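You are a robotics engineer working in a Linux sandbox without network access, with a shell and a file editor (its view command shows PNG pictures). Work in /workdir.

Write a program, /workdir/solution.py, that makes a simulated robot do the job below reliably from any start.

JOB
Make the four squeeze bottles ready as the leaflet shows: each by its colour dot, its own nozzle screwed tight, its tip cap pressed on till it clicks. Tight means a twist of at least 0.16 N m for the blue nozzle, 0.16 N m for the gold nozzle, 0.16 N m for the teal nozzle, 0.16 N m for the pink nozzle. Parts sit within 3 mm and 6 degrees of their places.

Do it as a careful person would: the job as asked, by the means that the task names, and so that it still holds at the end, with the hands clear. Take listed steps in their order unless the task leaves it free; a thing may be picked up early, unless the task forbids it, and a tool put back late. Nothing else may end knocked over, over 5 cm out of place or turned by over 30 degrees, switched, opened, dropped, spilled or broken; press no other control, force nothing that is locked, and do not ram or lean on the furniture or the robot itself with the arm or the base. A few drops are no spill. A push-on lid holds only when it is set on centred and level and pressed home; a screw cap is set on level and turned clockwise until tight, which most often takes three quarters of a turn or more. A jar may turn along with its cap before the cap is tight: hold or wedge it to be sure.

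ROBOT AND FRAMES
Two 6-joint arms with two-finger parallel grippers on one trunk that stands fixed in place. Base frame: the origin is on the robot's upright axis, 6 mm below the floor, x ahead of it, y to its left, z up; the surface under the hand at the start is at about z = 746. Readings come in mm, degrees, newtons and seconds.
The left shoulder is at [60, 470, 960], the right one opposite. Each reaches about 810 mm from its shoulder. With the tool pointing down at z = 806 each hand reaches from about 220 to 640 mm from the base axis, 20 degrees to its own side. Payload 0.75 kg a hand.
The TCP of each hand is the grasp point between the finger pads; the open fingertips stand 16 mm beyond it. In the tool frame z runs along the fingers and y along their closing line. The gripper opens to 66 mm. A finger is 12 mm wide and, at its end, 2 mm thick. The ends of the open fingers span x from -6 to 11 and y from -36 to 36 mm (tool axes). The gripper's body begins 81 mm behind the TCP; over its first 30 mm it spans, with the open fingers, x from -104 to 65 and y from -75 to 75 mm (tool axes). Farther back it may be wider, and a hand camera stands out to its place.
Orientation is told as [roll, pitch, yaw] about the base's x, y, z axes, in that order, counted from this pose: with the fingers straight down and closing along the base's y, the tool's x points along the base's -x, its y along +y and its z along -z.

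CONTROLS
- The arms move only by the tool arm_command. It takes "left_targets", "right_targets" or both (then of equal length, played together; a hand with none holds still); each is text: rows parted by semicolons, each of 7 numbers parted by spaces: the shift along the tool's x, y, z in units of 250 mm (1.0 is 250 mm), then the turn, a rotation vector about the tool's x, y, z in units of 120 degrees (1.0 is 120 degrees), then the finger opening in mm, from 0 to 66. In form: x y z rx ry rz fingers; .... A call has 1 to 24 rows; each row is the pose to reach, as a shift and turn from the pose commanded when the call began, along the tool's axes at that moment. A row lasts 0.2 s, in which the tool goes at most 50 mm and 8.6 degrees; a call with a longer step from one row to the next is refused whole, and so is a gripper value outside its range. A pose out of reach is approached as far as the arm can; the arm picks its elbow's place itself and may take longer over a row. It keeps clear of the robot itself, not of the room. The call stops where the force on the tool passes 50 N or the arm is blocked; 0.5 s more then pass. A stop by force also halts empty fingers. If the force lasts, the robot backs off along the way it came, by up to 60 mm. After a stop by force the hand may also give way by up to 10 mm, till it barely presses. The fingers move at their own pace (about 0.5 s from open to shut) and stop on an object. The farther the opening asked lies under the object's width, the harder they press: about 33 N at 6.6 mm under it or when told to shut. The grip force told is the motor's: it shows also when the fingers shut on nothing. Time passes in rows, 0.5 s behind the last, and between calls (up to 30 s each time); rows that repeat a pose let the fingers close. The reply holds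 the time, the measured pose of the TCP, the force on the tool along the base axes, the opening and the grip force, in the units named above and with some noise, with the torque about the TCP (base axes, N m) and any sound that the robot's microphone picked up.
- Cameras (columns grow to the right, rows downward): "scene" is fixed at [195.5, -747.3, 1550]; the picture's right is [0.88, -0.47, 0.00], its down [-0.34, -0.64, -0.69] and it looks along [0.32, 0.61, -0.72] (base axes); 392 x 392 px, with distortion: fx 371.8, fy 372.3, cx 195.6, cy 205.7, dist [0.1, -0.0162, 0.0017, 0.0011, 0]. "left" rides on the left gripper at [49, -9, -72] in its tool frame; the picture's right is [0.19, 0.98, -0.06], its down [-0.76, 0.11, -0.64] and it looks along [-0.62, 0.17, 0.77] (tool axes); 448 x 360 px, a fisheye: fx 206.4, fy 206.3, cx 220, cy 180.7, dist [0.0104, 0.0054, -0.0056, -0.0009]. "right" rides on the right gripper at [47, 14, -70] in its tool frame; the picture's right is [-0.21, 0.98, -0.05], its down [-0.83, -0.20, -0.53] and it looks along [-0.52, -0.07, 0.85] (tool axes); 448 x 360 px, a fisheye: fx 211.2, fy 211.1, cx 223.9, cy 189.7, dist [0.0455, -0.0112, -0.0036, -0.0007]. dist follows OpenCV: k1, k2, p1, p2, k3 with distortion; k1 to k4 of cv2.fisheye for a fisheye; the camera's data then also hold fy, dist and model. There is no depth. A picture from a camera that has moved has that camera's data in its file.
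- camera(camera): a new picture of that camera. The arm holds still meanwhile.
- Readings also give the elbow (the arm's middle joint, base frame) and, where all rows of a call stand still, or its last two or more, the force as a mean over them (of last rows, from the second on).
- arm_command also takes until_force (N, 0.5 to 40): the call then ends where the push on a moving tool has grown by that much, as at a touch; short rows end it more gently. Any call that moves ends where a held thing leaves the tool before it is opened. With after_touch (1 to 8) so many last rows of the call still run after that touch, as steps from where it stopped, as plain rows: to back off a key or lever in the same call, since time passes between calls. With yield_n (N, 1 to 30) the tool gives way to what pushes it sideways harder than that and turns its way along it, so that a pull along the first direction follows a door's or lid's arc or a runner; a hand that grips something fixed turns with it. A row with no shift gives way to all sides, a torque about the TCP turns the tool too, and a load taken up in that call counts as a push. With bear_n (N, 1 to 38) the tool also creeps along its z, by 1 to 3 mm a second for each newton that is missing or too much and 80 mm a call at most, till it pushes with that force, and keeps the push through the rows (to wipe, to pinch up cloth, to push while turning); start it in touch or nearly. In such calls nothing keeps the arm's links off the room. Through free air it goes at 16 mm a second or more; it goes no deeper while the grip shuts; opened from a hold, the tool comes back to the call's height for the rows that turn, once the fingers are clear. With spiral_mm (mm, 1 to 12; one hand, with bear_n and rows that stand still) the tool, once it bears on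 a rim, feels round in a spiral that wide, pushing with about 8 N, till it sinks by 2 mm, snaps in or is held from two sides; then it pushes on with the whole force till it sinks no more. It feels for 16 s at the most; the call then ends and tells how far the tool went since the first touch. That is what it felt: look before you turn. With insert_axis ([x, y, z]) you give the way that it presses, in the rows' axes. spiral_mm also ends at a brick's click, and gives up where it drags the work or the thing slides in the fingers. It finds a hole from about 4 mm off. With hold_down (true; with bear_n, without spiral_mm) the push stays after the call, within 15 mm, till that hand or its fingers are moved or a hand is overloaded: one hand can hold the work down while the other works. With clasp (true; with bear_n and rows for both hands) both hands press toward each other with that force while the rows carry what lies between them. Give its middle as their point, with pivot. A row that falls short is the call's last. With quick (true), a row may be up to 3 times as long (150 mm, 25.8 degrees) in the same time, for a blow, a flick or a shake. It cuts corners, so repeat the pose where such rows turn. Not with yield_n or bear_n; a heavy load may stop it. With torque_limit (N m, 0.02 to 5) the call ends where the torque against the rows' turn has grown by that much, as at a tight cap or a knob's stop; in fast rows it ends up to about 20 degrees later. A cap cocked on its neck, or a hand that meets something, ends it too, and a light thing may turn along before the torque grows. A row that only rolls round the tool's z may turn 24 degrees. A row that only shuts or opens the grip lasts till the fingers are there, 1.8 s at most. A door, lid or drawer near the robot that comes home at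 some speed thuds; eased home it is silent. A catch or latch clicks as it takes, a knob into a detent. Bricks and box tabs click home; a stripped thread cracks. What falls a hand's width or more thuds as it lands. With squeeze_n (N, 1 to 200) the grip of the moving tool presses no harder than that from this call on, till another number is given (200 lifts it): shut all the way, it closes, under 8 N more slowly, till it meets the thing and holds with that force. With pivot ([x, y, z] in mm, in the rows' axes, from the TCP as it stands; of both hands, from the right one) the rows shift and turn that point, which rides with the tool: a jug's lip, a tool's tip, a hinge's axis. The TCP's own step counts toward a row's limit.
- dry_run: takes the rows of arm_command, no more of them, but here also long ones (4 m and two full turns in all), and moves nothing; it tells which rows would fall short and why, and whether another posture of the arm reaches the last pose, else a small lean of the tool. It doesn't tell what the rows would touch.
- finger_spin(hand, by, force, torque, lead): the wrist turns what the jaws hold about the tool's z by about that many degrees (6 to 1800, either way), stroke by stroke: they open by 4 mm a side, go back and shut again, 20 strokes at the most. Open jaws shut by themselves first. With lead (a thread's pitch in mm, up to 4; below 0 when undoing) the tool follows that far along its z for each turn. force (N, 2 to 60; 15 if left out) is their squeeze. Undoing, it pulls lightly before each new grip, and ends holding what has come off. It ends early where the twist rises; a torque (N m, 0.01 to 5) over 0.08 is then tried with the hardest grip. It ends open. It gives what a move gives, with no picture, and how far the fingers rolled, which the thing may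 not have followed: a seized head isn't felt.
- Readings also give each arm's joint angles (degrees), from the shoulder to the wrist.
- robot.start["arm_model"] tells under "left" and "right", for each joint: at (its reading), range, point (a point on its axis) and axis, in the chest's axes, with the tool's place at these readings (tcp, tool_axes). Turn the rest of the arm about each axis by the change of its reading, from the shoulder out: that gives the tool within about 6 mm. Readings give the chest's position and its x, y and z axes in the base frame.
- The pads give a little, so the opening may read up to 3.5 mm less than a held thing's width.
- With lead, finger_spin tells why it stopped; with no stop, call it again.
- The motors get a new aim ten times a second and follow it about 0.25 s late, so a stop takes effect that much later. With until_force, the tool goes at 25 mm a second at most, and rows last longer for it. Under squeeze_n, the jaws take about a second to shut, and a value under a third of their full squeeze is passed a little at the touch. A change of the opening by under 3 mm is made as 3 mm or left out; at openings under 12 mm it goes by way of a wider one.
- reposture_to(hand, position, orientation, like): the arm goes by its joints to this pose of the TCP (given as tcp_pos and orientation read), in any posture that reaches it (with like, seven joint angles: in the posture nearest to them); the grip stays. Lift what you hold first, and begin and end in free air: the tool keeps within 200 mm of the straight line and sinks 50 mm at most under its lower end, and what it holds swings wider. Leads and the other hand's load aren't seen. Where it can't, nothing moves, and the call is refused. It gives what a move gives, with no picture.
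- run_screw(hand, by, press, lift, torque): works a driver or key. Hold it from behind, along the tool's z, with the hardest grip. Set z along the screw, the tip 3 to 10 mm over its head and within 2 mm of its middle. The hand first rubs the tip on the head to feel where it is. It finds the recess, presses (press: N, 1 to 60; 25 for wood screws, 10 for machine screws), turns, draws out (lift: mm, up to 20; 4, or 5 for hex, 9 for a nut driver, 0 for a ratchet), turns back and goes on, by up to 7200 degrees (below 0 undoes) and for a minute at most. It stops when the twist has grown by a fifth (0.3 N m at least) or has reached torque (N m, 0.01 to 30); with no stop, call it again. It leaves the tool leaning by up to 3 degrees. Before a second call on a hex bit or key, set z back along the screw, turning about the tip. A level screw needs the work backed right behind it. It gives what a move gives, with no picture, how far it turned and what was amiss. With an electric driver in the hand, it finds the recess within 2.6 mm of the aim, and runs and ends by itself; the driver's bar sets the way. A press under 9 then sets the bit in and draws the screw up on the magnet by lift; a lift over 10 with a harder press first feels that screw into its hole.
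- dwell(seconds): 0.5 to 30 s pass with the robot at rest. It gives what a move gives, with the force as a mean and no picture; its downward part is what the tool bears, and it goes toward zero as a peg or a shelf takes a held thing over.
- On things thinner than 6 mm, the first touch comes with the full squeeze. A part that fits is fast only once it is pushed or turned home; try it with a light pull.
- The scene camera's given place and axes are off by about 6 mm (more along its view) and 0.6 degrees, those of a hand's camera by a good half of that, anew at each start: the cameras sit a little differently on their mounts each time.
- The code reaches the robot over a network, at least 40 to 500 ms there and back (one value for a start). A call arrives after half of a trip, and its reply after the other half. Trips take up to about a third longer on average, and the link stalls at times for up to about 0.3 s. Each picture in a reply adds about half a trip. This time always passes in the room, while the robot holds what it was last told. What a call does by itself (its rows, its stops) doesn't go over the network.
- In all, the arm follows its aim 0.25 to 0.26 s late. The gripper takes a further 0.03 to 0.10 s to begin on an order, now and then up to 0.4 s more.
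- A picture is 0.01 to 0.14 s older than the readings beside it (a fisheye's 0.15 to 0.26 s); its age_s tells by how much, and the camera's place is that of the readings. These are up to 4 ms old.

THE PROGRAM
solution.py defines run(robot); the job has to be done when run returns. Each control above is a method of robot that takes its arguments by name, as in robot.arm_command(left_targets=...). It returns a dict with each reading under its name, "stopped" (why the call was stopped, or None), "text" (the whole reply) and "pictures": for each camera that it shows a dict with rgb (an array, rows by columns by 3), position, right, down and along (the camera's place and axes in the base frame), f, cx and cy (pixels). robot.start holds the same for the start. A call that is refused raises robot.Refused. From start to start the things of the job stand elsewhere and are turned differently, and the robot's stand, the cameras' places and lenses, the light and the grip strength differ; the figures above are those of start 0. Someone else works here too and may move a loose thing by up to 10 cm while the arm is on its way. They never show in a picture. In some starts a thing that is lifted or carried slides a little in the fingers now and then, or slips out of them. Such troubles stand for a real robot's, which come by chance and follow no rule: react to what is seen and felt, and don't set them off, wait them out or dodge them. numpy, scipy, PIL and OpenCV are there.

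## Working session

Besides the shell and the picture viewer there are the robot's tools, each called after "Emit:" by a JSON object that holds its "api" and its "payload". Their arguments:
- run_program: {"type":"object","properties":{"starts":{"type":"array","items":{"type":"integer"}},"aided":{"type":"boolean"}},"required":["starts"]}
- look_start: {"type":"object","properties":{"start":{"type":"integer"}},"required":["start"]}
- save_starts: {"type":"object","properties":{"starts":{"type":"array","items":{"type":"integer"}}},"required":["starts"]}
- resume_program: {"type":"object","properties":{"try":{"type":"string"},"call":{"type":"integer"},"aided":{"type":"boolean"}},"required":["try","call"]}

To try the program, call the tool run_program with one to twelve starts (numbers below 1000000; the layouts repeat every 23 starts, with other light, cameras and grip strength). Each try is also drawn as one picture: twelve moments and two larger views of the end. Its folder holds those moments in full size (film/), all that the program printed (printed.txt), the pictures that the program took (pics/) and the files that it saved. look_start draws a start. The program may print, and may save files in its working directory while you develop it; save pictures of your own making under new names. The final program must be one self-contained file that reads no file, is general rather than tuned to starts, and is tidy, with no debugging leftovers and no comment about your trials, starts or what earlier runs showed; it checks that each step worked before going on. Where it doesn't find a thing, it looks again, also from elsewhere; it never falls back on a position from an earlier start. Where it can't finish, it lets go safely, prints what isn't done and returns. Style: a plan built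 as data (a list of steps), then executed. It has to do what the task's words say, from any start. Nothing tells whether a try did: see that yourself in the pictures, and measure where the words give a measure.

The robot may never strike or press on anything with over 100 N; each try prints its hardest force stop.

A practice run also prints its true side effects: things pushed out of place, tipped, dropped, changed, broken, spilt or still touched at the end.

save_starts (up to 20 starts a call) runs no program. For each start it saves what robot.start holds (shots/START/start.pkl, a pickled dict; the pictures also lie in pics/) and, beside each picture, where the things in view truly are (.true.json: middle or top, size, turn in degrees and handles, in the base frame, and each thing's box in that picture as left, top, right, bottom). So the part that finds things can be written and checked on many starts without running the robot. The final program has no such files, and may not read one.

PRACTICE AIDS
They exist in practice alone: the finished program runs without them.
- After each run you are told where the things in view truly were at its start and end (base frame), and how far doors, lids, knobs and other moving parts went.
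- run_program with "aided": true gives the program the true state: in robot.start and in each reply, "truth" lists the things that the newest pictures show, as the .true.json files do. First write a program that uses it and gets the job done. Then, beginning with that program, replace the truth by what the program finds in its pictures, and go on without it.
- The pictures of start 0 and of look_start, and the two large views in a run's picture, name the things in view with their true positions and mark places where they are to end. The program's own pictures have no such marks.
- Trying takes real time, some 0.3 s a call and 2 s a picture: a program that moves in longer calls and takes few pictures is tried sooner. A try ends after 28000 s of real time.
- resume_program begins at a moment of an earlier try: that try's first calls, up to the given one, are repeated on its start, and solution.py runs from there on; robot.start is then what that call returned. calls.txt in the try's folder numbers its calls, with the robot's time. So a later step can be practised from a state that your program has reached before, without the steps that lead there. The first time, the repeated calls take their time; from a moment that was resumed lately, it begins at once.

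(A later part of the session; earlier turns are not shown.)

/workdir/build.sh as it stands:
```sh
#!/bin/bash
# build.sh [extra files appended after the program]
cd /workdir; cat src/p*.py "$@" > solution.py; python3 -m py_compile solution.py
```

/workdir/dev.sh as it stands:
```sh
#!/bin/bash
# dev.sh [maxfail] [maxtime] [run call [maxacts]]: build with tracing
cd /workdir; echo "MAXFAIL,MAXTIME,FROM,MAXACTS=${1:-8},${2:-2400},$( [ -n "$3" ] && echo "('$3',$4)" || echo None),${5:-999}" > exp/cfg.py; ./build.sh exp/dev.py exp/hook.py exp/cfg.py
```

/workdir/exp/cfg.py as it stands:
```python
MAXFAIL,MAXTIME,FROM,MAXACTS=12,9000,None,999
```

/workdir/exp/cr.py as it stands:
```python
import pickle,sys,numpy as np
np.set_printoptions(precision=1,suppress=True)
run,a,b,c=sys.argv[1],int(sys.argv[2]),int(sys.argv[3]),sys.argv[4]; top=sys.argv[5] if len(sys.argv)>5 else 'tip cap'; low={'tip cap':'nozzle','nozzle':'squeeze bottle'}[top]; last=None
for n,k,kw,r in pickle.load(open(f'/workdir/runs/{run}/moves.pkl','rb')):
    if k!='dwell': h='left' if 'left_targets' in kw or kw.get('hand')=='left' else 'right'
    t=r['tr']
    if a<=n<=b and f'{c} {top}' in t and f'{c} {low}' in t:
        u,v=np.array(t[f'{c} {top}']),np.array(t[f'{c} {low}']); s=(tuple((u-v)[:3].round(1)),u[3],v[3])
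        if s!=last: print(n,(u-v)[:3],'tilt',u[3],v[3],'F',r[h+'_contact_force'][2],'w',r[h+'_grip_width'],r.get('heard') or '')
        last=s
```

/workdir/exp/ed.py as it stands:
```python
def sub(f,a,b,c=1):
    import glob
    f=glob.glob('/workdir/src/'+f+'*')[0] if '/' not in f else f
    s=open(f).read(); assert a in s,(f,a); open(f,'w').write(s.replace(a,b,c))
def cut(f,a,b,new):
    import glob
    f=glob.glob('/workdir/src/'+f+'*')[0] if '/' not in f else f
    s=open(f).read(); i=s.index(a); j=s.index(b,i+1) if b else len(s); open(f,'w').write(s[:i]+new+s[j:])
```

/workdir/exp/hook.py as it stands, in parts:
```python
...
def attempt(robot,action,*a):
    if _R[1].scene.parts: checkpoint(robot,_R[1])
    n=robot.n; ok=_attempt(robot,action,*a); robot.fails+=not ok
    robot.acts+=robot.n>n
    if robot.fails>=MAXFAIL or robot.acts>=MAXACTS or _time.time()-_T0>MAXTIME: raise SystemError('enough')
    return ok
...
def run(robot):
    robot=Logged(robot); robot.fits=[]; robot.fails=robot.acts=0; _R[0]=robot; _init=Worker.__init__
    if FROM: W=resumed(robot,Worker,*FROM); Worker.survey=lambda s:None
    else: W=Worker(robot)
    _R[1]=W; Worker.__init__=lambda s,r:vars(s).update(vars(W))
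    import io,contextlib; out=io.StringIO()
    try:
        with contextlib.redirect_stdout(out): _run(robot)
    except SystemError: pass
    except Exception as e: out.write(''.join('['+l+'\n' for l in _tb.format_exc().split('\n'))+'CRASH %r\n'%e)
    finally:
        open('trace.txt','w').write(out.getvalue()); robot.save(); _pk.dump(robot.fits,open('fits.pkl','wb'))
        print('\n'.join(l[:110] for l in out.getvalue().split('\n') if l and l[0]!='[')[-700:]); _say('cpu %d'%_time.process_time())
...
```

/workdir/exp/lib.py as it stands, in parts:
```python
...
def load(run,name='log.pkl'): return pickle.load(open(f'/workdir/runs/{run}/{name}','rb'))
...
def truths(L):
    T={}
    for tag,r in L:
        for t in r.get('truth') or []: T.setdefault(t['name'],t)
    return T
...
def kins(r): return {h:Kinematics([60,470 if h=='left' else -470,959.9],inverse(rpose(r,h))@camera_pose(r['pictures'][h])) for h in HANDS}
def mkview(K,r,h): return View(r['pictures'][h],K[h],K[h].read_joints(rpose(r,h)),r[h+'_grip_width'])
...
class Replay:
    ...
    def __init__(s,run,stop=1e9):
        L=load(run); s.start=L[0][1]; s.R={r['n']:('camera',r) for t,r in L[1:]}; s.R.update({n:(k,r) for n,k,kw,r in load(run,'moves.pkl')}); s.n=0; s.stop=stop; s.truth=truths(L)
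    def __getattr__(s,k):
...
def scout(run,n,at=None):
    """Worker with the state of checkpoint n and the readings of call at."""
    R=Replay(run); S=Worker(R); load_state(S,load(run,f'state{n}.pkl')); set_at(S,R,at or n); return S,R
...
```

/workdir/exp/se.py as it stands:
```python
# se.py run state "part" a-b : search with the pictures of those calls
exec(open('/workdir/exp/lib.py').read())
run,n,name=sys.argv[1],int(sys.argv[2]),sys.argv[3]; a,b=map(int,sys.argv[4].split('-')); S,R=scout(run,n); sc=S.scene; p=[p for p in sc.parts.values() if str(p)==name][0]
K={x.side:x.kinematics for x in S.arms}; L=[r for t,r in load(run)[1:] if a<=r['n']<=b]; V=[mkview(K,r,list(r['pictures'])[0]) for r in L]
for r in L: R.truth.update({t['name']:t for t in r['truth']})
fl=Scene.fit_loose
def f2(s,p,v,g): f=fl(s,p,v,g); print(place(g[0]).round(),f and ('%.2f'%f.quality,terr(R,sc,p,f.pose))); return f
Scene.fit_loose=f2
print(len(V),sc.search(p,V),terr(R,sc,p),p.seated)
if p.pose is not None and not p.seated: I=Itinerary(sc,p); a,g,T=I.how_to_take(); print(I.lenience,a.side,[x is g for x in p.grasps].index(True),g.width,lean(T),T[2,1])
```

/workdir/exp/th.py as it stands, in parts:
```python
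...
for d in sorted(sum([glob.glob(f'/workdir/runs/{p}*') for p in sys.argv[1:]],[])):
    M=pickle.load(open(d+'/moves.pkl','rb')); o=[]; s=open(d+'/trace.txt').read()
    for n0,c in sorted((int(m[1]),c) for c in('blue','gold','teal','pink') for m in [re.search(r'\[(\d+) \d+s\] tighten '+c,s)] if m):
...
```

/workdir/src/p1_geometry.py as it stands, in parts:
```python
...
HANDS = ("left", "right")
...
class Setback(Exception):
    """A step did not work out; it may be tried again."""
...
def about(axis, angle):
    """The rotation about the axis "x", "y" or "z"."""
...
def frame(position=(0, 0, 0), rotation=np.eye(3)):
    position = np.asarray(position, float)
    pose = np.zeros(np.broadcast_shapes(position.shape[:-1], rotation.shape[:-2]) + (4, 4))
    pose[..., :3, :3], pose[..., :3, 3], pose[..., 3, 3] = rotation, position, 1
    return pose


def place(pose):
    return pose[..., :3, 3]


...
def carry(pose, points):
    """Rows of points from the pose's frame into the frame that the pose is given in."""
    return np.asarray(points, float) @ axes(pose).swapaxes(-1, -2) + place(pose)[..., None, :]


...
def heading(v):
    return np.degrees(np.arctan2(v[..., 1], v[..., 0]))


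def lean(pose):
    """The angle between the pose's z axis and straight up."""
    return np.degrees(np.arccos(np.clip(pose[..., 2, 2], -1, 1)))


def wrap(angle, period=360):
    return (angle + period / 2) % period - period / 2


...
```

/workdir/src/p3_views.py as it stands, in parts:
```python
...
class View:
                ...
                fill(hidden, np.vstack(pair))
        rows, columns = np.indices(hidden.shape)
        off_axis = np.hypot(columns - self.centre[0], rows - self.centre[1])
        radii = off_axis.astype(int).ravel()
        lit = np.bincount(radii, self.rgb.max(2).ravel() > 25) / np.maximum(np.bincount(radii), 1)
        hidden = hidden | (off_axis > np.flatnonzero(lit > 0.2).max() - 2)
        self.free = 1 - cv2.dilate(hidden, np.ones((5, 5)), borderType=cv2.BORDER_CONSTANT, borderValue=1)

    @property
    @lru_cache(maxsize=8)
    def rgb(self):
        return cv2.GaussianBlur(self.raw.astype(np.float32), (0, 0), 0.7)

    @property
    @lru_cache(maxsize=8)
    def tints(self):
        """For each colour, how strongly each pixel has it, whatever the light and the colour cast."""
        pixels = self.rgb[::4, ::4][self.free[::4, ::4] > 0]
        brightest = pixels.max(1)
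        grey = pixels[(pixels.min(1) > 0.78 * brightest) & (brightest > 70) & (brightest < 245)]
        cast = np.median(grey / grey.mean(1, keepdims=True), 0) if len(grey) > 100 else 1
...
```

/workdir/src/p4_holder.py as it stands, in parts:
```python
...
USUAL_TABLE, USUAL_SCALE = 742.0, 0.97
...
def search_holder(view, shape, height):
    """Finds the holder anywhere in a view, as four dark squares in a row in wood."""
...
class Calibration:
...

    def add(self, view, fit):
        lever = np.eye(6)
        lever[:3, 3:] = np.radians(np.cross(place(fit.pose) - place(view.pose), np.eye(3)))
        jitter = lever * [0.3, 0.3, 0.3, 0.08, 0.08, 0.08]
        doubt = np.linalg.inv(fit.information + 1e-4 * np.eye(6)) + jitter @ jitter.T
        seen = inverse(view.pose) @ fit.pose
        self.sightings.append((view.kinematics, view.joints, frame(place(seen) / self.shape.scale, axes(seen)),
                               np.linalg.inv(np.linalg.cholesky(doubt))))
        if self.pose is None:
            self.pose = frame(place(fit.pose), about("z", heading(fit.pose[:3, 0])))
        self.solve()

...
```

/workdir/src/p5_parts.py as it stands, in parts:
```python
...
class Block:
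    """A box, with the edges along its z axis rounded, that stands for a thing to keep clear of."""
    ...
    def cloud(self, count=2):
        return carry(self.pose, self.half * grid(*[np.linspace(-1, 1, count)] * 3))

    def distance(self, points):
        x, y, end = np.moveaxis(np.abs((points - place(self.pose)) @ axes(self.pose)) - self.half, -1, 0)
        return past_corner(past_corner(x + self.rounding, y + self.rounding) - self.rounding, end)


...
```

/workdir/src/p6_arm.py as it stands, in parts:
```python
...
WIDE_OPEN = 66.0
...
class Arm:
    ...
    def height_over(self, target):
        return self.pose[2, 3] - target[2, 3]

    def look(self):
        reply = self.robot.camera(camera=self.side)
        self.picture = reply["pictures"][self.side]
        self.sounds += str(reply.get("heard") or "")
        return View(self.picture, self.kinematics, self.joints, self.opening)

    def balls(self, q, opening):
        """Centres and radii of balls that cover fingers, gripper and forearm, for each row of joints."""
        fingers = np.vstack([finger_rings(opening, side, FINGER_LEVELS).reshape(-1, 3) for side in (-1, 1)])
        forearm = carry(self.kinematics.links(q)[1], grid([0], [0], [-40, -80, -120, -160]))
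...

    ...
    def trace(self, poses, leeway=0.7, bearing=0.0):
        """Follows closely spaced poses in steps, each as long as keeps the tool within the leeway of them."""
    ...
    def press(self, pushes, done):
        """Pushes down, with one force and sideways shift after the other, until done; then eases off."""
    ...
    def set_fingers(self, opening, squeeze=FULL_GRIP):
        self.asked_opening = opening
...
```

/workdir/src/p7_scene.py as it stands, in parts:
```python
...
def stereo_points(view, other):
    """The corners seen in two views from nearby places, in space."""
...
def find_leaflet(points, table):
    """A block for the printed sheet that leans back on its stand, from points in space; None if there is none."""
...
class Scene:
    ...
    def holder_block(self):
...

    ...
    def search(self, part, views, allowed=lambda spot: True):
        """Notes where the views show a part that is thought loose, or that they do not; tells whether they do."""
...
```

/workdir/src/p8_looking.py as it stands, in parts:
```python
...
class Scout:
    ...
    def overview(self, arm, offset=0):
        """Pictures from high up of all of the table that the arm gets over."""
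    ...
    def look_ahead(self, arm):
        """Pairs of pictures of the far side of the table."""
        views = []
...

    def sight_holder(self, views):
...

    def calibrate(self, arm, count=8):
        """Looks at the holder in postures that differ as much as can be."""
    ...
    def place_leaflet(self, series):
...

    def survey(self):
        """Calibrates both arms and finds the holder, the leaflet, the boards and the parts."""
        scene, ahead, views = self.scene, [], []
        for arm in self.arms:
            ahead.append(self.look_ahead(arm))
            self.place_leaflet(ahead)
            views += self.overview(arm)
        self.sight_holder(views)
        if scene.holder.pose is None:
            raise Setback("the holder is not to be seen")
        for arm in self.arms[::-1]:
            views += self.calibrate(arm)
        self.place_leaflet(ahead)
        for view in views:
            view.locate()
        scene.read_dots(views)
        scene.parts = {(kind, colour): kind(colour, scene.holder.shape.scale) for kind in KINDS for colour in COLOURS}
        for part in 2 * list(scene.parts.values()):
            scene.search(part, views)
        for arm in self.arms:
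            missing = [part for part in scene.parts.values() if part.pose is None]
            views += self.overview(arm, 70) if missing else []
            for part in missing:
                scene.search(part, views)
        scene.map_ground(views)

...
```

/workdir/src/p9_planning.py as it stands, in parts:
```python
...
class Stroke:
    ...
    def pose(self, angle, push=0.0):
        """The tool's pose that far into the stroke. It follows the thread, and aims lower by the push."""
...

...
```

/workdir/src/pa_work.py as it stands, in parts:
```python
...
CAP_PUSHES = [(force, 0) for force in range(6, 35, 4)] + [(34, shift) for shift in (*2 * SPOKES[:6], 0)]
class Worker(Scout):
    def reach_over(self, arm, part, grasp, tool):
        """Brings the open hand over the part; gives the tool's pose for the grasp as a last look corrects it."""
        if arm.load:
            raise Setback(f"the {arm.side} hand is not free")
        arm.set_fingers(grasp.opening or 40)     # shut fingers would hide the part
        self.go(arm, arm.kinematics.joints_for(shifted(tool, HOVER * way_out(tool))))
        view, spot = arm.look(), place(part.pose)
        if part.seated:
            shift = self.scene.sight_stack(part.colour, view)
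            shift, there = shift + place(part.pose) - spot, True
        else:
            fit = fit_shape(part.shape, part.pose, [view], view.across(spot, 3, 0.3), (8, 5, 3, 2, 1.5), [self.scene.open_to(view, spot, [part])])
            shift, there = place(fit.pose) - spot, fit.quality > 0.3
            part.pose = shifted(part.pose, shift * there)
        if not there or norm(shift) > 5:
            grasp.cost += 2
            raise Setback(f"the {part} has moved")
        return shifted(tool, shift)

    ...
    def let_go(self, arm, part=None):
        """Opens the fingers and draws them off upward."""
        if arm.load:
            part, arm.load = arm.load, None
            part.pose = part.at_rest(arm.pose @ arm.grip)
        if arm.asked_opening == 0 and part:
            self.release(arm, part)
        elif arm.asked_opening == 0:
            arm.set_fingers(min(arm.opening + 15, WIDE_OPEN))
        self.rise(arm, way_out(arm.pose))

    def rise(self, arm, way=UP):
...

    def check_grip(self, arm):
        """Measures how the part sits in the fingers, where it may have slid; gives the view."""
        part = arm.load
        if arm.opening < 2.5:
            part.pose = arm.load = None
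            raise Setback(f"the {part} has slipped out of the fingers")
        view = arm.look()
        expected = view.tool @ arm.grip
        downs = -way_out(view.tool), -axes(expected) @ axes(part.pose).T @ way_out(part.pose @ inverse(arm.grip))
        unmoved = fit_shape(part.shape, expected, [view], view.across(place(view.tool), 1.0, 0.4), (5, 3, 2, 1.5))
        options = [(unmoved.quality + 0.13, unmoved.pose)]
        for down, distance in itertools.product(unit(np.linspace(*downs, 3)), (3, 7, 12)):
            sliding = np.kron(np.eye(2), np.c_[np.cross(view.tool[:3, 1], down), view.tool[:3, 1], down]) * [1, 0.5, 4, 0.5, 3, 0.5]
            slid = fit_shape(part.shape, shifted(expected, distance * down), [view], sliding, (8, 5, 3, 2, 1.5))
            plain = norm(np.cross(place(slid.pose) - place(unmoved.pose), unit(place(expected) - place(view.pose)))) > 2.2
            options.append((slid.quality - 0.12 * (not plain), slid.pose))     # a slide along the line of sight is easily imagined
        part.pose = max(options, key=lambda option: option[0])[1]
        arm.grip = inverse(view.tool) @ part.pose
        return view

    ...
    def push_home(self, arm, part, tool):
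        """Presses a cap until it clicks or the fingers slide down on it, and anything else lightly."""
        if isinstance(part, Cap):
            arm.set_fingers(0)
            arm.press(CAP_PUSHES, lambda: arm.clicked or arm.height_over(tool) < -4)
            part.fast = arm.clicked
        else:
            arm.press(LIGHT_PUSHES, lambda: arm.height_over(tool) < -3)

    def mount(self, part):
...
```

View /workdir/v/a.png

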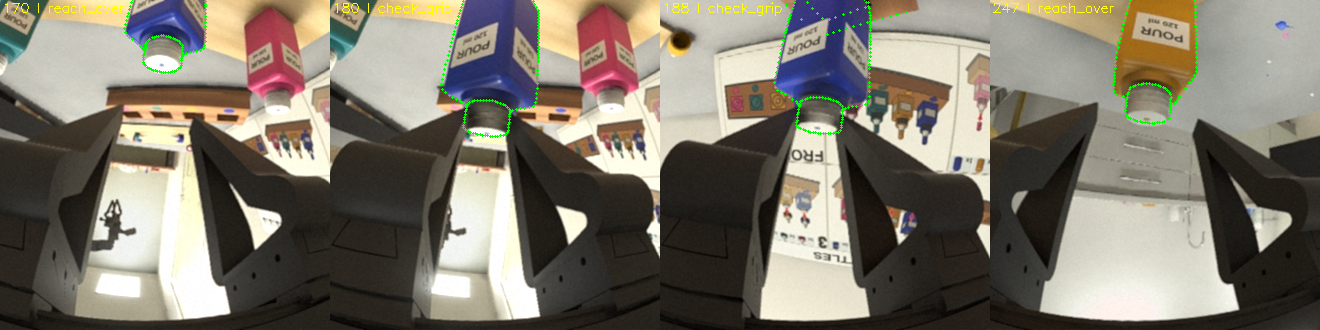

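```bash
cd /workdir/exp && cat > lf.py <<'E'
exec(open('/workdir/exp/lib.py').read())
run=sys.argv[1]; L=load(run); n=min(int(os.path.basename(f)[5:-4]) for f in glob.glob(f'/workdir/runs/{run}/state*.pkl'))
print(' '.join('%d%s%s'%(r['n'],t[:2],list(r['pictures'])[0][0].upper()) for t,r in L[1:] if r['n']<=n))
S,R=scout(run,n); sc=S.scene; t=truths(L)['bottle rack leaflet']; print('true',t['centre'],t['size'],t['yaw'],t['tilt'])
def d(b): return b and (place(b.pose)-b.half[0]*b.pose[:3,0],'head %.0f lean %.0f'%(heading(b.pose[:3,0]),lean(b.pose)),b.half,'holder dist %.0f'%b.distance(sc.holder_block().cloud(5)).min())
print('final',d(sc.leaflet))
K=kins(L[0][1]); A=[[mkview(K,r,h) for t,r in L[1:] if t=='look_from' and h in r['pictures']][:4] for h in HANDS]
for k in (1,2):
    P=np.vstack([stereo_points(*p) for v in A[:k] for p in zip(v,v[1:])]); print(k,len(P),d(find_leaflet(P,USUAL_TABLE)))
K={x.side:x.kinematics for x in S.arms}; C=sc.holder
print([(r['n'],f and '%.2f'%f.quality) for t,r in L[1:] if r['n']<=n for f in [search_holder(mkview(K,r,list(r['pictures'])[0]),C.shape,C.table+C.shape.height)] if f or r['n']>120])
E
python3 lf.py 052_start111; python3 lf.py 052_start114 | tail -5
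```

```text
7loL 11loL 15loL 19loL 25loL 29loL 33loL 37loL 41loL 45loL 49loL 53loL 57loL 61loL 65loL 69loL 73loL 80loR 84loR 88loR 92loR 98loR 102loR 106loR 110loR 114loR 118loR 122loR 126loR 130loR 134loR 138loR 142loR 146loR
true [831.0, 91.0, 879.0] [453.0, 208.0, 286.0] -98.0 0
final (array([827.72,  88.4 , 890.71]), 'head -8 lean 30', array([ 60.  , 262.28, 178.75]), 'holder dist 27')
1 201 (array([764.  ,  45.64, 889.53]), 'head -12 lean 28', array([ 60.  , 170.64, 167.09]), 'holder dist -13')
2 461 (array([597.76, -40.68, 873.53]), 'head 17 lean 34', array([ 60.  , 161.34, 158.65]), 'holder dist -58')
[(49, '0.83'), (69, '0.86'), (73, '0.84'), (122, '0.87'), (126, None), (130, None), (134, None), (138, None), (142, '0.92'), (146, None)]
true [765.0, 197.0, 882.0] [422.0, 193.0, 266.0] -78.0 0
final (array([757.6 , 196.39, 893.5 ]), 'head 12 lean 30', array([ 60.  , 256.95, 166.66]), 'holder dist 121')
1 14 None
2 284 (array([720.8 , 111.44, 881.78]), 'head 17 lean 32', array([ 60.  , 194.59, 164.83]), 'holder dist 69')
[(41, '0.95'), (80, '0.75'), (84, '0.80'), (88, '0.83'), (92, '0.86'), (122, '0.80'), (126, None), (130, None), (134, '0.92'), (138, '0.92'), (142, None), (146, None), (150, '0.93'), (156, '0.93'), (160, '0.84'), (166, '0.89'), (172, '0.86'), (178, '0.77'), (184, None), (190, '0.75'), (199, '0.89'), (203, '0.92'), (209, '0.91'), (213, '0.87'), (219, '0.89'), (225, '0.92'), (231, '0.88'), (237, '0.95')]
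```

```bash
cd /workdir/exp && cat > lf2.py <<'E'
exec(open('/workdir/exp/lib.py').read())
# collect the survey pictures of all traced runs
out={}
for d in sorted(sum([glob.glob(f'/workdir/runs/{p}_*') for p in('043','044','045','049','051','052')],[])):
    r=os.path.basename(d)
    try: L=load(r); n=min(int(os.path.basename(f)[5:-4]) for f in glob.glob(d+'/state*.pkl'))
    except Exception: continue
    V=[{k:v for k,v in x.items() if k!='truth'} for t,x in L[1:] if x['n']<=n]
    if len(V)>30: pickle.dump((L[0][1],V,truths(L)),open(f'/workdir/exp/sv/{r}.pkl','wb'))
E
mkdir -p sv && python3 lf2.py && ls sv | wc -l && cat > lf3.py <<'E'
exec(open('/workdir/exp/lib.py').read())
rows=[]
for f in sorted(glob.glob('/workdir/exp/sv/*.pkl')):
    st,V,T=pickle.load(open(f,'rb')); K=kins(st); t=T['bottle rack leaflet']; w,d,h=t['size']; F=frame(t['centre'],about('z',t['yaw']+90))
    top=carry(F,[[-d/2+h*0.577,y,h/2] for y in np.linspace(-w/2,w/2,5)]); th=T['squeeze bottle holder']; H=Block(frame(th['centre'],about('z',th['yaw'])),np.array([130,44,20])).cloud(5)
    A=[[mkview(K,r,h) for r in [r for r in V if h in r['pictures']][:4]] for h in HANDS]
    P=[np.vstack([stereo_points(*p) for p in zip(v,v[1:])]) for v in A]; o=[]
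    for p in (P[0],P[1],np.vstack(P)):
        b=find_leaflet(p,USUAL_TABLE); o+=[len(p)]+([999]*3 if b is None else [wrap(heading(b.pose[:3,0])-t['yaw']-90),b.distance(top).max(),b.distance(H).min()])
    rows.append(o); o=np.array(o).round().astype(int)
    if (np.abs(o[1::4])>12).any(): print(os.path.basename(f)[:-4],*o.reshape(3,4))
rows=np.array(rows); print(len(rows),np.percentile(np.abs(rows),[10,50,90],axis=0).round())
E
python3 lf3.py
```

```text
62
043_start1 [ 33 999 999 999] [697   1  13  79] [730   1  13  79]
043_start17 [117 999 999 999] [ 25 999 999 999] [142 999 999 999]
043_start18 [190 -29 307  17] [262  15 131 -59] [452  14 108 -58]
043_start22 [  9 999 999 999] [ 85 999 999 999] [ 94 999 999 999]
043_start7 [159 -27 288  49] [382  -6  40  71] [541  -6  40  71]
043_start9 [637   0  15  60] [ 18 999 999 999] [655   0  15  60]
044_start10 [520 -11  83 -22] [132  26 297 107] [652 -11  69 -22]
044_start11 [180 999 999 999] [280  -4 185 104] [460   0 145 221]
044_start13 [609  -7  55 -14] [ 81 999 999 999] [690  -7  55 -14]
044_start15 [ 50 999 999 999] [ 16 999 999 999] [ 66 999 999 999]
044_start22 [  9 999 999 999] [187   4  46  92] [196   4  46  92]
044_start6 [672   1  16  65] [150 999 999 999] [822   1  16  65]
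045_start47 [ 34 999 999 999] [575   2   2  78] [609   2   2  78]
045_start52 [611   1  11  59] [168 999 999 999] [779   1  11  59]
045_start53 [172 -30 288  47] [440  -6  49  81] [612  -6  49  81]
045_start63 [140 999 999 999] [ 15 999 999 999] [155 999 999 999]
049_start64 [139 -34 356  46] [304  15 124 -58] [443  16 106 -58]
049_start65 [286  -5  17 -11] [205  27 317 -38] [491  -5  17 -11]
049_start67 [ 40 999 999 999] [217  -5 294 229] [257  -5 294 229]
049_start69 [744   3  23 106] [ 99 999 999 999] [843   3  23 106]
049_start79 [531 -11  87 -37] [164  35 312  81] [695 -11  69 -37]
049_start84 [ 39 999 999 999] [ 41 999 999 999] [ 80 999 999 999]
049_start91 [  8 999 999 999] [323   3  62  70] [331   3  62  70]
051_start101 [600  -1   0  54] [ 44 999 999 999] [644  -1 -13  54]
051_start98 [560   2  22  67] [144 999 999 999] [704   2  22  67]
052_start105 [553  -6  58  -6] [ 36 999 999 999] [589  -6  58  -6]
052_start107 [ 33 999 999 999] [ 22 999 999 999] [ 55 999 999 999]
052_start109 [128 999 999 999] [ 25 999 999 999] [153 999 999 999]
052_start110 [163 -33 324  43] [253  13 127 -59] [416  14 106 -58]
052_start111 [201  -4 118  -6] [260  25 252 -54] [461  25 252 -54]
052_start113 [ 28 999 999 999] [236  -6 223 224] [264  -6 223 224]
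052_start114 [ 14 999 999 999] [270   5  83  70] [284   5  83  70]
052_start124 [598  -1   9  47] [ 54 999 999 999] [652  -1   9  47]
62 [[  33.    1.   11.   22.   36.    1.    5.   24.  159.    0.    2.   16.]
 [ 380.    7.   70.   66.  268.    6.   78.   92.  694.    4.   38.   66.]
 [ 685.  999.  999.  999.  599.  999.  999.  999. 1141.  902.  929.  922.]]
```

```bash
cd /workdir/exp && cat > lf4.py <<'E'
exec(open('/workdir/exp/lib.py').read())
# clearance of the blind overview from the true leaflet; leaflet estimate after the first sightings
class Rb: pass
seen=set()
for f in sorted(glob.glob('/workdir/exp/sv/*.pkl')):
    st,V,T=pickle.load(open(f,'rb')); lay=int(f[:-4].split('start')[1])%23
    if lay in seen: continue
    seen.add(lay); r=Rb(); r.start=st; S=Worker(r); sc=S.scene; t=T['bottle rack leaflet']; w,d,h=t['size']; F=frame(t['centre'],about('z',t['yaw']+90))
    B=Block(F@frame([-d/2+20+h*.289,0,0],about('y',30))@frame([30,0,0]),np.array([30,w/2,h/2/.866])); c=B.cloud(); o=[]
    for a in S.arms:
        Q=[]; S.look_from=lambda arm,q:Q.append(q) or []; S.look_ahead(a); S.overview(a); Q=np.array(Q)
        P=np.vstack([np.linspace(x,y,8) for x,y in zip(Q,Q[1:])]); ce,ra=a.balls(P,66); o+=[len(Q),(B.distance(ce)-ra).min(),(ce[...,0]+ra).max(),(ce[...,2]-ra)[ce[...,0]>520].min()-742]
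    print(lay,'foot x %.0f top x %.0f top z %.0f'%(c[c[:,2]<800,0].min(),c[c[:,2]>900,0].min(),h),np.round(o).astype(int))
E
python3 lf4.py
```

```text
0 foot x 800 top x 941 top z 246 [ 17 306 693 178  17 243 692 179]
1 foot x 701 top x 854 top z 269 [ 17 167 697 180  17 255 694 177]
12 foot x 718 top x 877 top z 276 [ 17 183 696 181  17 177 693 183]
14 foot x 738 top x 900 top z 282 [ 17 193 700 181  17 189 698 181]
17 foot x 709 top x 865 top z 279 [ 17 278 700 179  17 184 694 184]
18 foot x 668 top x 823 top z 273 [ 17 205 702 178  17 131 699 183]
22 foot x 646 top x 797 top z 266 [ 17 124 697 182  17 221 693 177]
4 foot x 719 top x 876 top z 271 [ 17 173 703 179  17 212 693 181]
7 foot x 699 top x 853 top z 268 [ 17 183 699 179  17 154 691 181]
8 foot x 665 top x 819 top z 275 [ 17 234 699 178  17 131 697 181]
9 foot x 777 top x 932 top z 270 [ 17 252 697 182  17 234 691 181]
10 foot x 713 top x 863 top z 261 [ 17 171 691 182  17 207 701 180]
11 foot x 683 top x 844 top z 280 [ 17 137 694 184  17 197 695 184]
13 foot x 747 top x 905 top z 275 [ 17 189 702 180  17 192 700 182]
15 foot x 692 top x 847 top z 275 [ 17 255 701 181  17 163 696 177]
20 foot x 719 top x 882 top z 283 [ 17 160 703 180  17 163 701 179]
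3 foot x 709 top x 861 top z 264 [ 17 206 693 178  17 161 694 182]
5 foot x 629 top x 778 top z 266 [ 17 214 692 181  17 111 694 183]
6 foot x 744 top x 905 top z 278 [ 17 195 696 179  17 202 687 180]
2 foot x 755 top x 915 top z 276 [ 17 203 702 180  17 207 696 178]
16 foot x 728 top x 871 top z 254 [ 17 258 693 180  17 181 700 179]
19 foot x 716 top x 880 top z 286 [ 17 210 696 180  17 181 698 179]
21 foot x 710 top x 863 top z 269 [ 17 251 698 180  17 175 690 180]
```

```bash
cd /workdir/exp && cat > lf5.py <<'E'
exec(open('/workdir/exp/lib.py').read())
class Rb: pass
rows=[]
for f in sorted(glob.glob('/workdir/exp/sv/*.pkl'))[int(sys.argv[1])::2]:
    st,V,T=pickle.load(open(f,'rb')); r=Rb(); r.start=st; S=Worker(r); sc=S.scene; K={a.side:a.kinematics for a in S.arms}
    t=T['bottle rack leaflet']; w,d,h=t['size']; F=frame(t['centre'],about('z',t['yaw']+90)); th=T['squeeze bottle holder']
    sheet=carry(F,[[-d/2+20+z*0.577,y,z-h/2] for y in np.linspace(-w/2,w/2,5) for z in (30,h)])
    W=[[mkview(K,r,h) for r in V if h in r['pictures']] for h in HANDS]; A=[v[:4] for v in W]; o=[]
    for new in (W[0][4:17]+W[1][4:17],A[0]+A[1],W[1][17:25]+W[0][17:25]):
        S.sight_holder(new); S.place_leaflet(A); b=sc.leaflet; g=place(sc.holder.pose)-th['centre']-[0,0,20]; n=[sum(s[0] is K[h] for s in sc.holder.sightings) for h in HANDS]
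        o.append(n+([999]*3 if b is None else [wrap(heading(b.pose[:3,0])-t['yaw']-90),b.distance(sheet+g).max(),(sheet.mean(0)+g-place(b.pose))@b.pose[:3,0]+60]))
    o=np.round(o).astype(int); rows.append(o)
    if (o[:,3]>35).any() or o[0,:2].min()<1: print(os.path.basename(f)[:-4],*o,flush=True)
print(np.percentile(np.abs(rows),[50,90],axis=0).round().reshape(2,-1))
E
(OMP_NUM_THREADS=1 python3 lf5.py 0 > l0.txt 2>&1 & OMP_NUM_THREADS=1 python3 lf5.py 1 > l1.txt 2>&1; wait); cat l0.txt l1.txt
```

```text
044_start10 [ 1  1 -8 41 99] [ 1  1 -8 41 99] [  9   9   0 -16  20]
051_start96 [  2   5  -5  67 131] [  6   8   0 -17  17] [ 14  16  -1 -16  22]
052_start114 [ 0  3  0 -9 32] [ 0  7 -2 -1 12] [  8  14   0 -14  14]
[[ 2.  2.  1.  9. 21.  2.  3.  1. 11. 21. 10. 10.  0. 14. 22.]
 [ 3.  3.  2. 20. 39.  4.  6.  2. 17. 38. 12. 14.  1. 19. 26.]]
[[ 3.  3.  1. 11. 19.  4.  3.  1. 11. 21. 11. 11.  0. 14. 21.]
 [ 4.  4.  3. 15. 31.  7.  7.  2. 17. 30. 15. 15.  1. 19. 25.]]
```

```bash
cd /workdir/exp && python3 - <<'E'
exec(open('ed.py').read())
sub('p8','''            ahead.append(self.look_ahead(arm))
            self.place_leaflet(ahead)
            views += self.overview(arm)
        self.sight_holder(views)
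        if scene.holder.pose is None:
            raise Setback("the holder is not to be seen")
        for arm in self.arms[::-1]:
            views += self.calibrate(arm)
        self.place_leaflet(ahead)
''','''            ahead.append(self.look_ahead(arm))
            views += self.overview(arm)
        self.sight_holder(sum(ahead, views))
        if scene.holder.pose is None:
            raise Setback("the holder is not to be seen")
        self.place_leaflet(ahead)
        for arm in self.arms[::-1]:
            views += self.calibrate(arm)
            self.place_leaflet(ahead)
        if not scene.holder.well_seen:
            raise Setback("the holder has not been seen often enough to calibrate the arms")
''')
sub('p4','''    def add(self, view, fit):''','''    @property
    def well_seen(self):
        return all(sum(sighting[0] is kinematics for sighting in self.sightings) >= 7 for kinematics in self.kinematics)

    def add(self, view, fit):''')
E
python3 cr.py 052_start105 2260 2279 pink | cut -c1-170; python3 se.py 052_start105 2296 "pink tip cap" 2305-2330; python3 pf.py 052_start105 2305-2324 0 4
```

```text
2260 [ 1.  0. 23.] tilt 1.0 0.0 F 0.3 w 11.5 
2262 [ 1.  0. 21.] tilt 1.0 0.0 F 3.7 w 11.5 
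2263 [ 1.  0. 20.] tilt 1.0 0.0 F 3.2 w 11.5 
2264 [ 0.  0. 20.] tilt 1.0 0.0 F 5.1 w 11.2 
2265 [ 0.  0. 20.] tilt 0.0 0.0 F 11.5 w 11.2 
2266 [ 0.  0. 19.] tilt 0.0 0.0 F 10.1 w 11.2 
2267 [ 1.  0. 19.] tilt 0.0 0.0 F 12.3 w 11.2 
2268 [ 1. -1. 19.] tilt 0.0 0.0 F 13.1 w 11.2 
2273 [ 1. -1. 19.] tilt 1.0 0.0 F 21.1 w 11.2 
2274 [ 0. -1. 19.] tilt 1.0 0.0 F 22.3 w 11.2 
2275 [ 1.  0. 20.] tilt 4.0 4.0 F 1.9 w 0.0 
2276 [-23.  35. -62.] tilt 18.0 0.0 F -5.0 w 0.0 
2277 [-21.  32. -63.] tilt 0.0 0.0 F -4.4 w 0.0 
[610. -49. 872.] ('0.22', '[ 18 -42  85] l33/0')
[604. -58. 872.] ('0.31', '[ 25 -42  77] l27/0')
6 False NONE False
```

View /workdir/v/a.png

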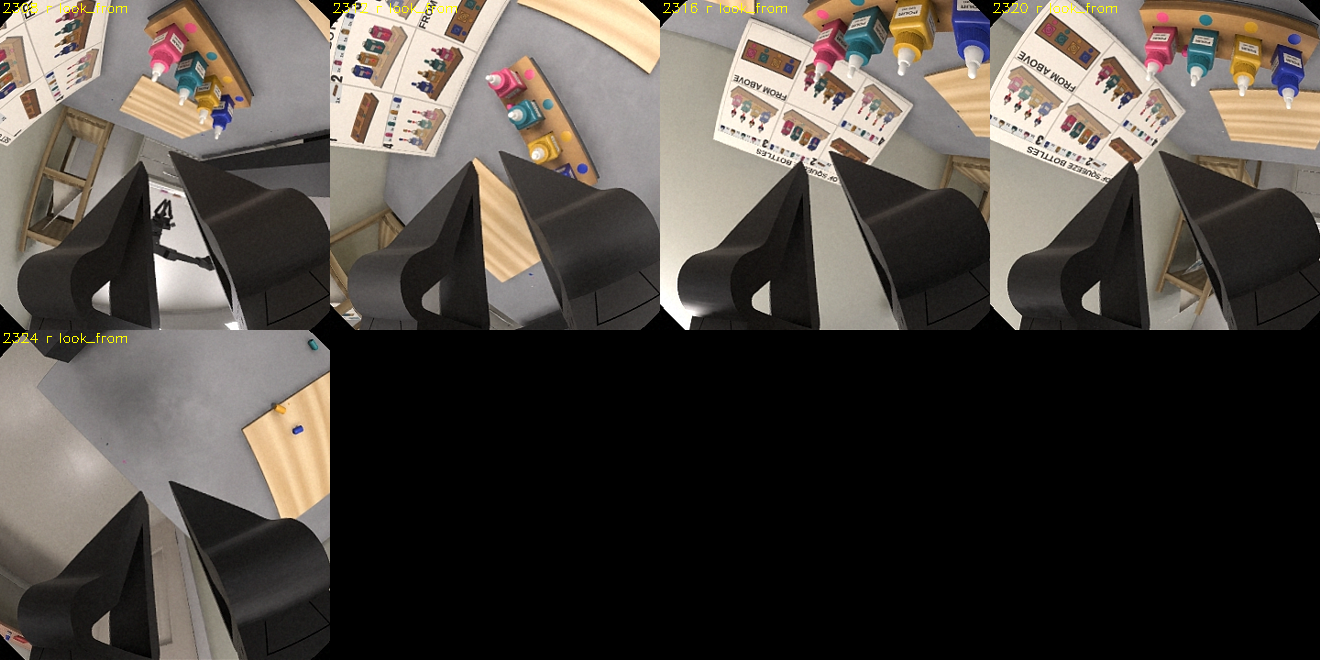

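```bash
cd /workdir/exp && cat > so.py <<'E'
exec(open('/workdir/exp/lib.py').read())
import re
for d in sorted(sum([glob.glob(f'/workdir/runs/{p}_*') for p in sys.argv[1:]],[])):
    if not os.path.exists(d+'/trace.txt'): continue
    T=[l for l in open(d+'/trace.txt') if ' fit ' not in l and 'HEARD' not in l]
    for i,l in enumerate(T):
        if 'slipped out' in l:
            j=i-1
            while not T[j].startswith('[') or 'recover' in T[j]: j-=1
            print(d[-12:],l[13:-32],'| after',re.sub(r' \d+s\]',']',T[j])[:26].strip(),end=' ;  ')
print()
M=load('052_start105','moves.pkl')
for n,k,kw,r in M:
    if 2268<=n<=2277: print(n,k[:6],'%.1f'%r['t'],r['right_tcp_pos'],r['right_orientation'],r['right_grip_width'],r['right_finger_force'],r['right_contact_force'],r.get('heard'),r['tr'].get('pink tip cap'))
E
python3 so.py 043 044 045 049 051 052
```

```text
/043_start17 teal bottle | after [399]    close_on ->  w-0. ;  /045_start60 blue bottle | after [266] put_down L [312  17 ;  /045_start60 teal bottle | after [752] set_in_place R [ 485 ;  /045_start60 teal bottle | after [883]    close_on ->  w-1. ;  /049_start91 teal tip cap | after [1748] put_down R [328  -3 ;  /051_start96 teal nozzle | after [1065] put_down R [324   0 ;  052_start105 pink bottle | after [312] set_in_place R [606 ;  052_start105 pink tip cap | after [2263]    lower -> 2.14 [ ;  052_start105 blue tip cap | after [2962]    lower -> 1.2 [0. ;  052_start111 gold nozzle | after [1331] put_down R [324   3 ;  052_start113 blue bottle | after [258] put_down L [325   2 ;  052_start113 teal bottle | after [691] put_down L [328  14 ;  052_start113 pink bottle | after [967] set_in_place L [ 434 ;  
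2268 dwell 3058.2 [597.0, -49.5, 878.0] [5.6, -48.7, 5.2] 11.2 32.9 [-2.9, -1.9, 13.1] None (608.0, -42.0, 867.0, 0, -155.0)
2269 repost 3059.1 [597.0, -49.5, 877.8] [6.2, -48.7, 4.5] 11.2 33.1 [1.4, 1.2, 15.1] None (608.0, -42.0, 867.0, 0, -155.0)
2270 dwell 3060.4 [597.0, -49.5, 877.8] [6.1, -48.7, 4.5] 11.2 33.4 [-0.8, 0.1, 15.6] None (608.0, -42.0, 867.0, 0, -155.0)
2271 repost 3061.3 [597.0, -49.5, 877.2] [5.8, -48.6, 5.0] 11.5 33.1 [6.4, 7.6, 19.6] None (608.0, -42.0, 867.0, 0, -155.0)
2272 dwell 3062.5 [597.0, -49.5, 877.1] [5.9, -48.6, 5.0] 11.2 33.1 [4.7, 6.4, 19.5] None (608.0, -42.0, 867.0, 0, -155.0)
2273 repost 3063.5 [597.0, -49.5, 876.6] [6.6, -48.5, 4.0] 11.2 32.9 [3.2, 4.2, 21.1] None (608.0, -42.0, 867.0, 1, -155.0)
2274 dwell 3064.7 [596.6, -49.4, 876.2] [6.4, -48.4, 4.4] 11.2 33.4 [-0.2, 1.5, 22.3] None (607.0, -42.0, 867.0, 1, -155.0)
2275 repost 3066.1 [591.4, -50.4, 860.6] [5.0, -47.0, 5.2] 0.0 15.6 [-3.9, -4.4, 1.9] None (614.0, -41.0, 869.0, 4, -92.0)
2276 repost 3067.2 [592.2, -50.6, 906.9] [5.1, -47.3, 5.3] 0.0 15.5 [0.0, -1.7, -5.0] None (584.0, -6.0, 786.0, 18, -29.0)
2277 dwell 3068.4 [592.1, -50.6, 907.1] [5.1, -47.2, 5.2] 0.0 15.7 [0.1, -0.9, -4.4] None (586.0, -9.0, 785.0, 0, -30.0)
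```

```bash
cd /workdir/exp; cat > cs.py <<'E'
exec(open('/workdir/exp/lib.py').read())
import re
allp=[]
for d in sorted(sum([glob.glob(f'/workdir/runs/{p}_*') for p in sys.argv[1:]],[])):
    if not os.path.exists(d+'/trace.txt'): continue
    o=[]; mode=None; top=0; M=None
    for l in open(d+'/trace.txt'):
        m=re.match(r'\[(\d+) \d+s\] +(\w+)(.*)',l)
        if not m: continue
        n,w,rest=int(m[1]),m[2],m[3]
        if w=='pick_up': mode='p'+re.search(r'pitch(-?\d+)',rest)[1] if 'cap' in rest else None
        if w=='click': mode='TIP'
        if w=='lower': n0=n; last=w
        if mode and (w=='press' or w=='recover' and last=='lower'):
            M=M or {x[0]:x for x in load(os.path.basename(d),'moves.pkl')}; k=(n-n0-1)//2; h=M[n][2].get('hand'); top=max(top,k)
            if h and k: z=[M[j][3][h+'_tcp_pos'][2] for j in (n0+1,n)]; o.append('%s:%d%s(%.0f)'%(mode,k,'' if 'snap' in rest or 'click' in rest else 'X' if w=='press' else 'OUT',z[0]-z[1]))
        if w not in('fit','HEARD'): last=w
    allp.append(top)
    if top>=6 or any('X' in x or 'OUT' in x for x in o): print(d[-12:],*o)
print(np.bincount(allp))
E
python3 cs.py 044 045 046 047 048 049 051 052
```

```text
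/044_start10 TIP:9(1) p70:5(2) p50:5(2) p50:4(1)
/044_start20 p50:5(1) p50:5(1) p50:7(1)
/045_start47 TIP:9(1) p70:8X(6) TIP:6(1) p70:13X(5) TIP:4(1) p20:7X(8) TIP:6(1)
/045_start55 TIP:7(4) p70:3(2) p40:4(1) p-60:6(1)
/045_start58 TIP:8(1) p50:4(1) p50:2(1) p50:6(2)
/048_start55 TIP:6(1)
/049_start64 p50:6(1) p60:5(2) p60:4(2) p50:5(2)
/049_start65 p50:6(2) p70:2(0) p70:5(1) p40:2(1)
/049_start72 p50:6(1) p50:6(1) p70:15X(3) TIP:15X(0) TIP:9OUT(-0) TIP:9OUT(-0)
/049_start74 p50:5(1) p70:5(1) p50:5(1) p50:6(1)
/049_start78 p50:6(1) p70:6(1) p40:6(1) p50:6(1)
/049_start80 p-80:5(1) p-70:6(1) p70:5(2) p50:5(1)
/049_start84 p70:7(3) p50:6X(14) TIP:7(2) p50:7X(11) TIP:9(1) p50:6(2)
/049_start91 p80:6(1) p50:7(2) p70:5(1) p70:5(1)
/051_start94 p50:4(1) p60:6(1) p60:4(1) p50:5(1)
/051_start95 p50:8(1) p70:5(1) p50:6(1) p-80:5(1)
/051_start96 p70:6(1) p40:6(1) p20:5(1) p20:5(1)
/051_start98 p50:5(1) p50:6(1) p50:5(2) p50:6(1)
052_start105 p50:5OUT(18) p50:6X(11) TIP:6(1) p50:6X(14) TIP:10(1) p50:6OUT(20) TIP:9(1)
052_start109 p50:7(1) p50:5(1) p50:5(1) p50:6(1)
052_start124 p50:5(1) p70:7(1) p40:7(1) p-60:5(1)
[3 2 5 9 9 5 9 5 2 2 1 0 0 1 0 1]
```

```bash
cd /workdir/exp && grep -c "well_seen" ../src/p8* ../src/p4*; grep -c check_hold ../src/pa*; python3 - <<'E'
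exec(open('ed.py').read())
sub('pa','''    def check_grip(self, arm):
        """Measures how the part sits in the fingers, where it may have slid; gives the view."""
        part = arm.load
        if arm.opening < 2.5:
            part.pose = arm.load = None
            raise Setback(f"the {part} has slipped out of the fingers")
        view = arm.look()
''','''    def check_hold(self, arm):
        """Makes sure that the part is still between the fingers."""
        part = arm.load
        if arm.opening < 2.5:
            part.pose = arm.load = None
            raise Setback(f"the {part} has slipped out of the fingers")

    def check_grip(self, arm):
        """Measures how the part sits in the fingers, where it may have slid; gives the view."""
        self.check_hold(arm)
        part, view = arm.load, arm.look()
''')
sub('pa','''            arm.set_fingers(min(arm.opening + 15, WIDE_OPEN))
''','''            arm.set_fingers(np.clip(arm.opening + 15, 30, WIDE_OPEN))
''')
sub('pa','''            if arm.load:
                self.rise(arm)
                self.check_grip(arm)
''','''            if arm.load:
                self.check_hold(arm)     # fingers that have shut beside a part must open before they rise
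                self.rise(arm)
                self.check_grip(arm)
''')
sub('pa','''            arm.press(CAP_PUSHES, lambda: arm.clicked or arm.height_over(tool) < -4)
            part.fast = arm.clicked
''','''            try:
                arm.press(CAP_PUSHES, lambda: arm.clicked or arm.height_over(tool) < -4)
            finally:
                part.fast = arm.clicked
''')
sub('/workdir/exp/hook.py','Worker.survey=lambda s:None','Worker.survey=lambda s:any(a.load for a in s.arms) and any(attempt(robot,s.recover) for _ in range(3))')
E
cd .. && ls runs/052_start105/state2275.pkl && ./dev.sh 4 3000 052_start105 2275 3
```

```text
../src/p8_looking.py:1
../src/p4_holder.py:1
0
runs/052_start105/state2275.pkl
```

Emit:
{"api": "resume_program", "payload": {"try": "052_start105", "call": 2275, "aided": true}}

```text
start 105: the program ran to its end; ended at 3109 s after 29 calls; force stops 0; side effects: none; picture: runs/053_start105/film.png
truly, at the start (base frame, mm): squeeze bottle holder middle [521.0, -8.0, 756.0], turned -26.0 degrees; blue squeeze bottle middle [597.0, 197.0, 792.0], turned 145.0 degrees; gold squeeze bottle middle [389.0, 392.0, 792.0], turned -122.0 degrees; teal squeeze bottle middle [414.0, 173.0, 792.0], turned -24.0 degrees; pink squeeze bottle middle [523.0, 294.0, 792.0], turned -49.0 degrees; blue nozzle middle [668.0, -382.0, 760.0], turned -75.0 degrees; gold nozzle middle [531.0, -310.0, 760.0], turned 60.0 degrees; teal nozzle middle [624.0, -442.0, 760.0], turned 42.0 degrees; pink nozzle middle [669.0, -239.0, 760.0], turned 151.0 degrees; blue tip cap middle [480.0, -368.0, 752.0], turned -176.0 degrees; gold tip cap middle [423.0, -388.0, 752.0], turned 140.0 degrees; teal tip cap middle [360.0, -247.0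, 744.0], turned 16.0 degrees; pink tip cap middle [433.0, -448.0, 752.0], turned 153.0 degrees; nozzle board middle [563.0, -331.0, 742.0], turned -91.0 degrees; bottle board middle [487.0, 286.0, 742.0], turned -95.0 degrees
truly, at the end (base frame, mm): squeeze bottle holder middle [521.0, -7.0, 756.0], turned -26.0 degrees; blue squeeze bottle middle [441.0, 40.0, 795.0], turned 151.0 degrees; gold squeeze bottle middle [497.0, 13.0, 795.0], turned 151.0 degrees; teal squeeze bottle middle [552.0, -14.0, 795.0], turned 63.0 degrees; pink squeeze bottle middle [608.0, -41.0, 795.0], turned 64.0 degrees; blue nozzle middle [441.0, 40.0, 848.0], turned 117.0 degrees; gold nozzle middle [497.0, 13.0, 848.0], turned 113.0 degrees; teal nozzle middle [552.0, -14.0, 848.0], turned 101.0 degrees; pink nozzle middle [608.0, -41.0, 848.0], turned 113.0 degrees; blue tip cap middle [478.0, -367.0, 752.0], turned 169.0 degrees; gold tip cap middle [422.0, -387.0, 752.0], turned 134.0 degrees; teal tip cap middle [360.0, -247.0, 744.0], turned 16.0 degrees; pink tip cap middle [608.0, -41.0, 868.0], turned -81.0 degrees; bottle rack leaflet middle [826.0, 5.0, 875.0], turned -90.0 degrees; nozzle board middle [563.0, -331.0, 742.0], turned -91.0 degrees; bottle board middle [487.0, 286.0, 742.0], turned -95.0 degrees
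Setback: the pink tip cap has slipped out of the fingers
[2304 2233s] cpu 2
```

```bash
cd /workdir && ./dev.sh 8 6000 052_start105 2275 99
```

```text
(no output)
```

Emit:
{"api": "resume_program", "payload": {"try": "052_start105", "call": 2275, "aided": true}}

```text
start 105: the program ran to its end; ended at 3802 s after 532 calls; force stops 0; side effects: none; picture: runs/054_start105/film.png
truly, at the start (base frame, mm): squeeze bottle holder middle [521.0, -8.0, 756.0], turned -26.0 degrees; blue squeeze bottle middle [597.0, 197.0, 792.0], turned 145.0 degrees; gold squeeze bottle middle [389.0, 392.0, 792.0], turned -122.0 degrees; teal squeeze bottle middle [414.0, 173.0, 792.0], turned -24.0 degrees; pink squeeze bottle middle [523.0, 294.0, 792.0], turned -49.0 degrees; blue nozzle middle [668.0, -382.0, 760.0], turned -75.0 degrees; gold nozzle middle [531.0, -310.0, 760.0], turned 60.0 degrees; teal nozzle middle [624.0, -442.0, 760.0], turned 42.0 degrees; pink nozzle middle [669.0, -239.0, 760.0], turned 151.0 degrees; blue tip cap middle [480.0, -368.0, 752.0], turned -176.0 degrees; gold tip cap middle [423.0, -388.0, 752.0], turned 140.0 degrees; teal tip cap middle [360.0, -247.0, 744.0], turned 16.0 degrees; pink tip cap middle [433.0, -448.0, 752.0], turned 153.0 degrees; nozzle board middle [563.0, -331.0, 742.0], turned -91.0 degrees; bottle board middle [487.0, 286.0, 742.0], turned -95.0 degrees
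truly, at the end (base frame, mm): squeeze bottle holder middle [521.0, -7.0, 756.0], turned -26.0 degrees; blue squeeze bottle middle [441.0, 40.0, 795.0], turned 154.0 degrees; gold squeeze bottle middle [497.0, 13.0, 795.0], turned 154.0 degrees; teal squeeze bottle middle [553.0, -14.0, 795.0], turned 64.0 degrees; pink squeeze bottle middle [608.0, -41.0, 795.0], turned 64.0 degrees; blue nozzle middle [441.0, 40.0, 848.0], turned 120.0 degrees; gold nozzle middle [497.0, 13.0, 848.0], turned 116.0 degrees; teal nozzle middle [553.0, -14.0, 848.0], turned 102.0 degrees; pink nozzle middle [608.0, -41.0, 848.0], turned 113.0 degrees; blue tip cap middle [441.0, 40.0, 866.0], turned -103.0 degrees; gold tip cap middle [497.0, 13.0, 866.0], turned -89.0 degrees; teal tip cap middle [553.0, -14.0, 866.0], turned -169.0 degrees; pink tip cap middle [608.0, -41.0, 866.0], turned -88.0 degrees; bottle board middle [487.0, 286.0, 742.0], turned -95.0 degrees; nozzle board middle [563.0, -331.0, 742.0], turned -91.0 degrees
Setback: the pink tip cap has slipped out of the fingers
Setback: stopped (right hand): the held thing left the tool; the commanded pose is now the measured one
Setback: the blue tip cap has slipped out of the fingers
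All four bottles are ready.
[2807 606s] cpu 11
```

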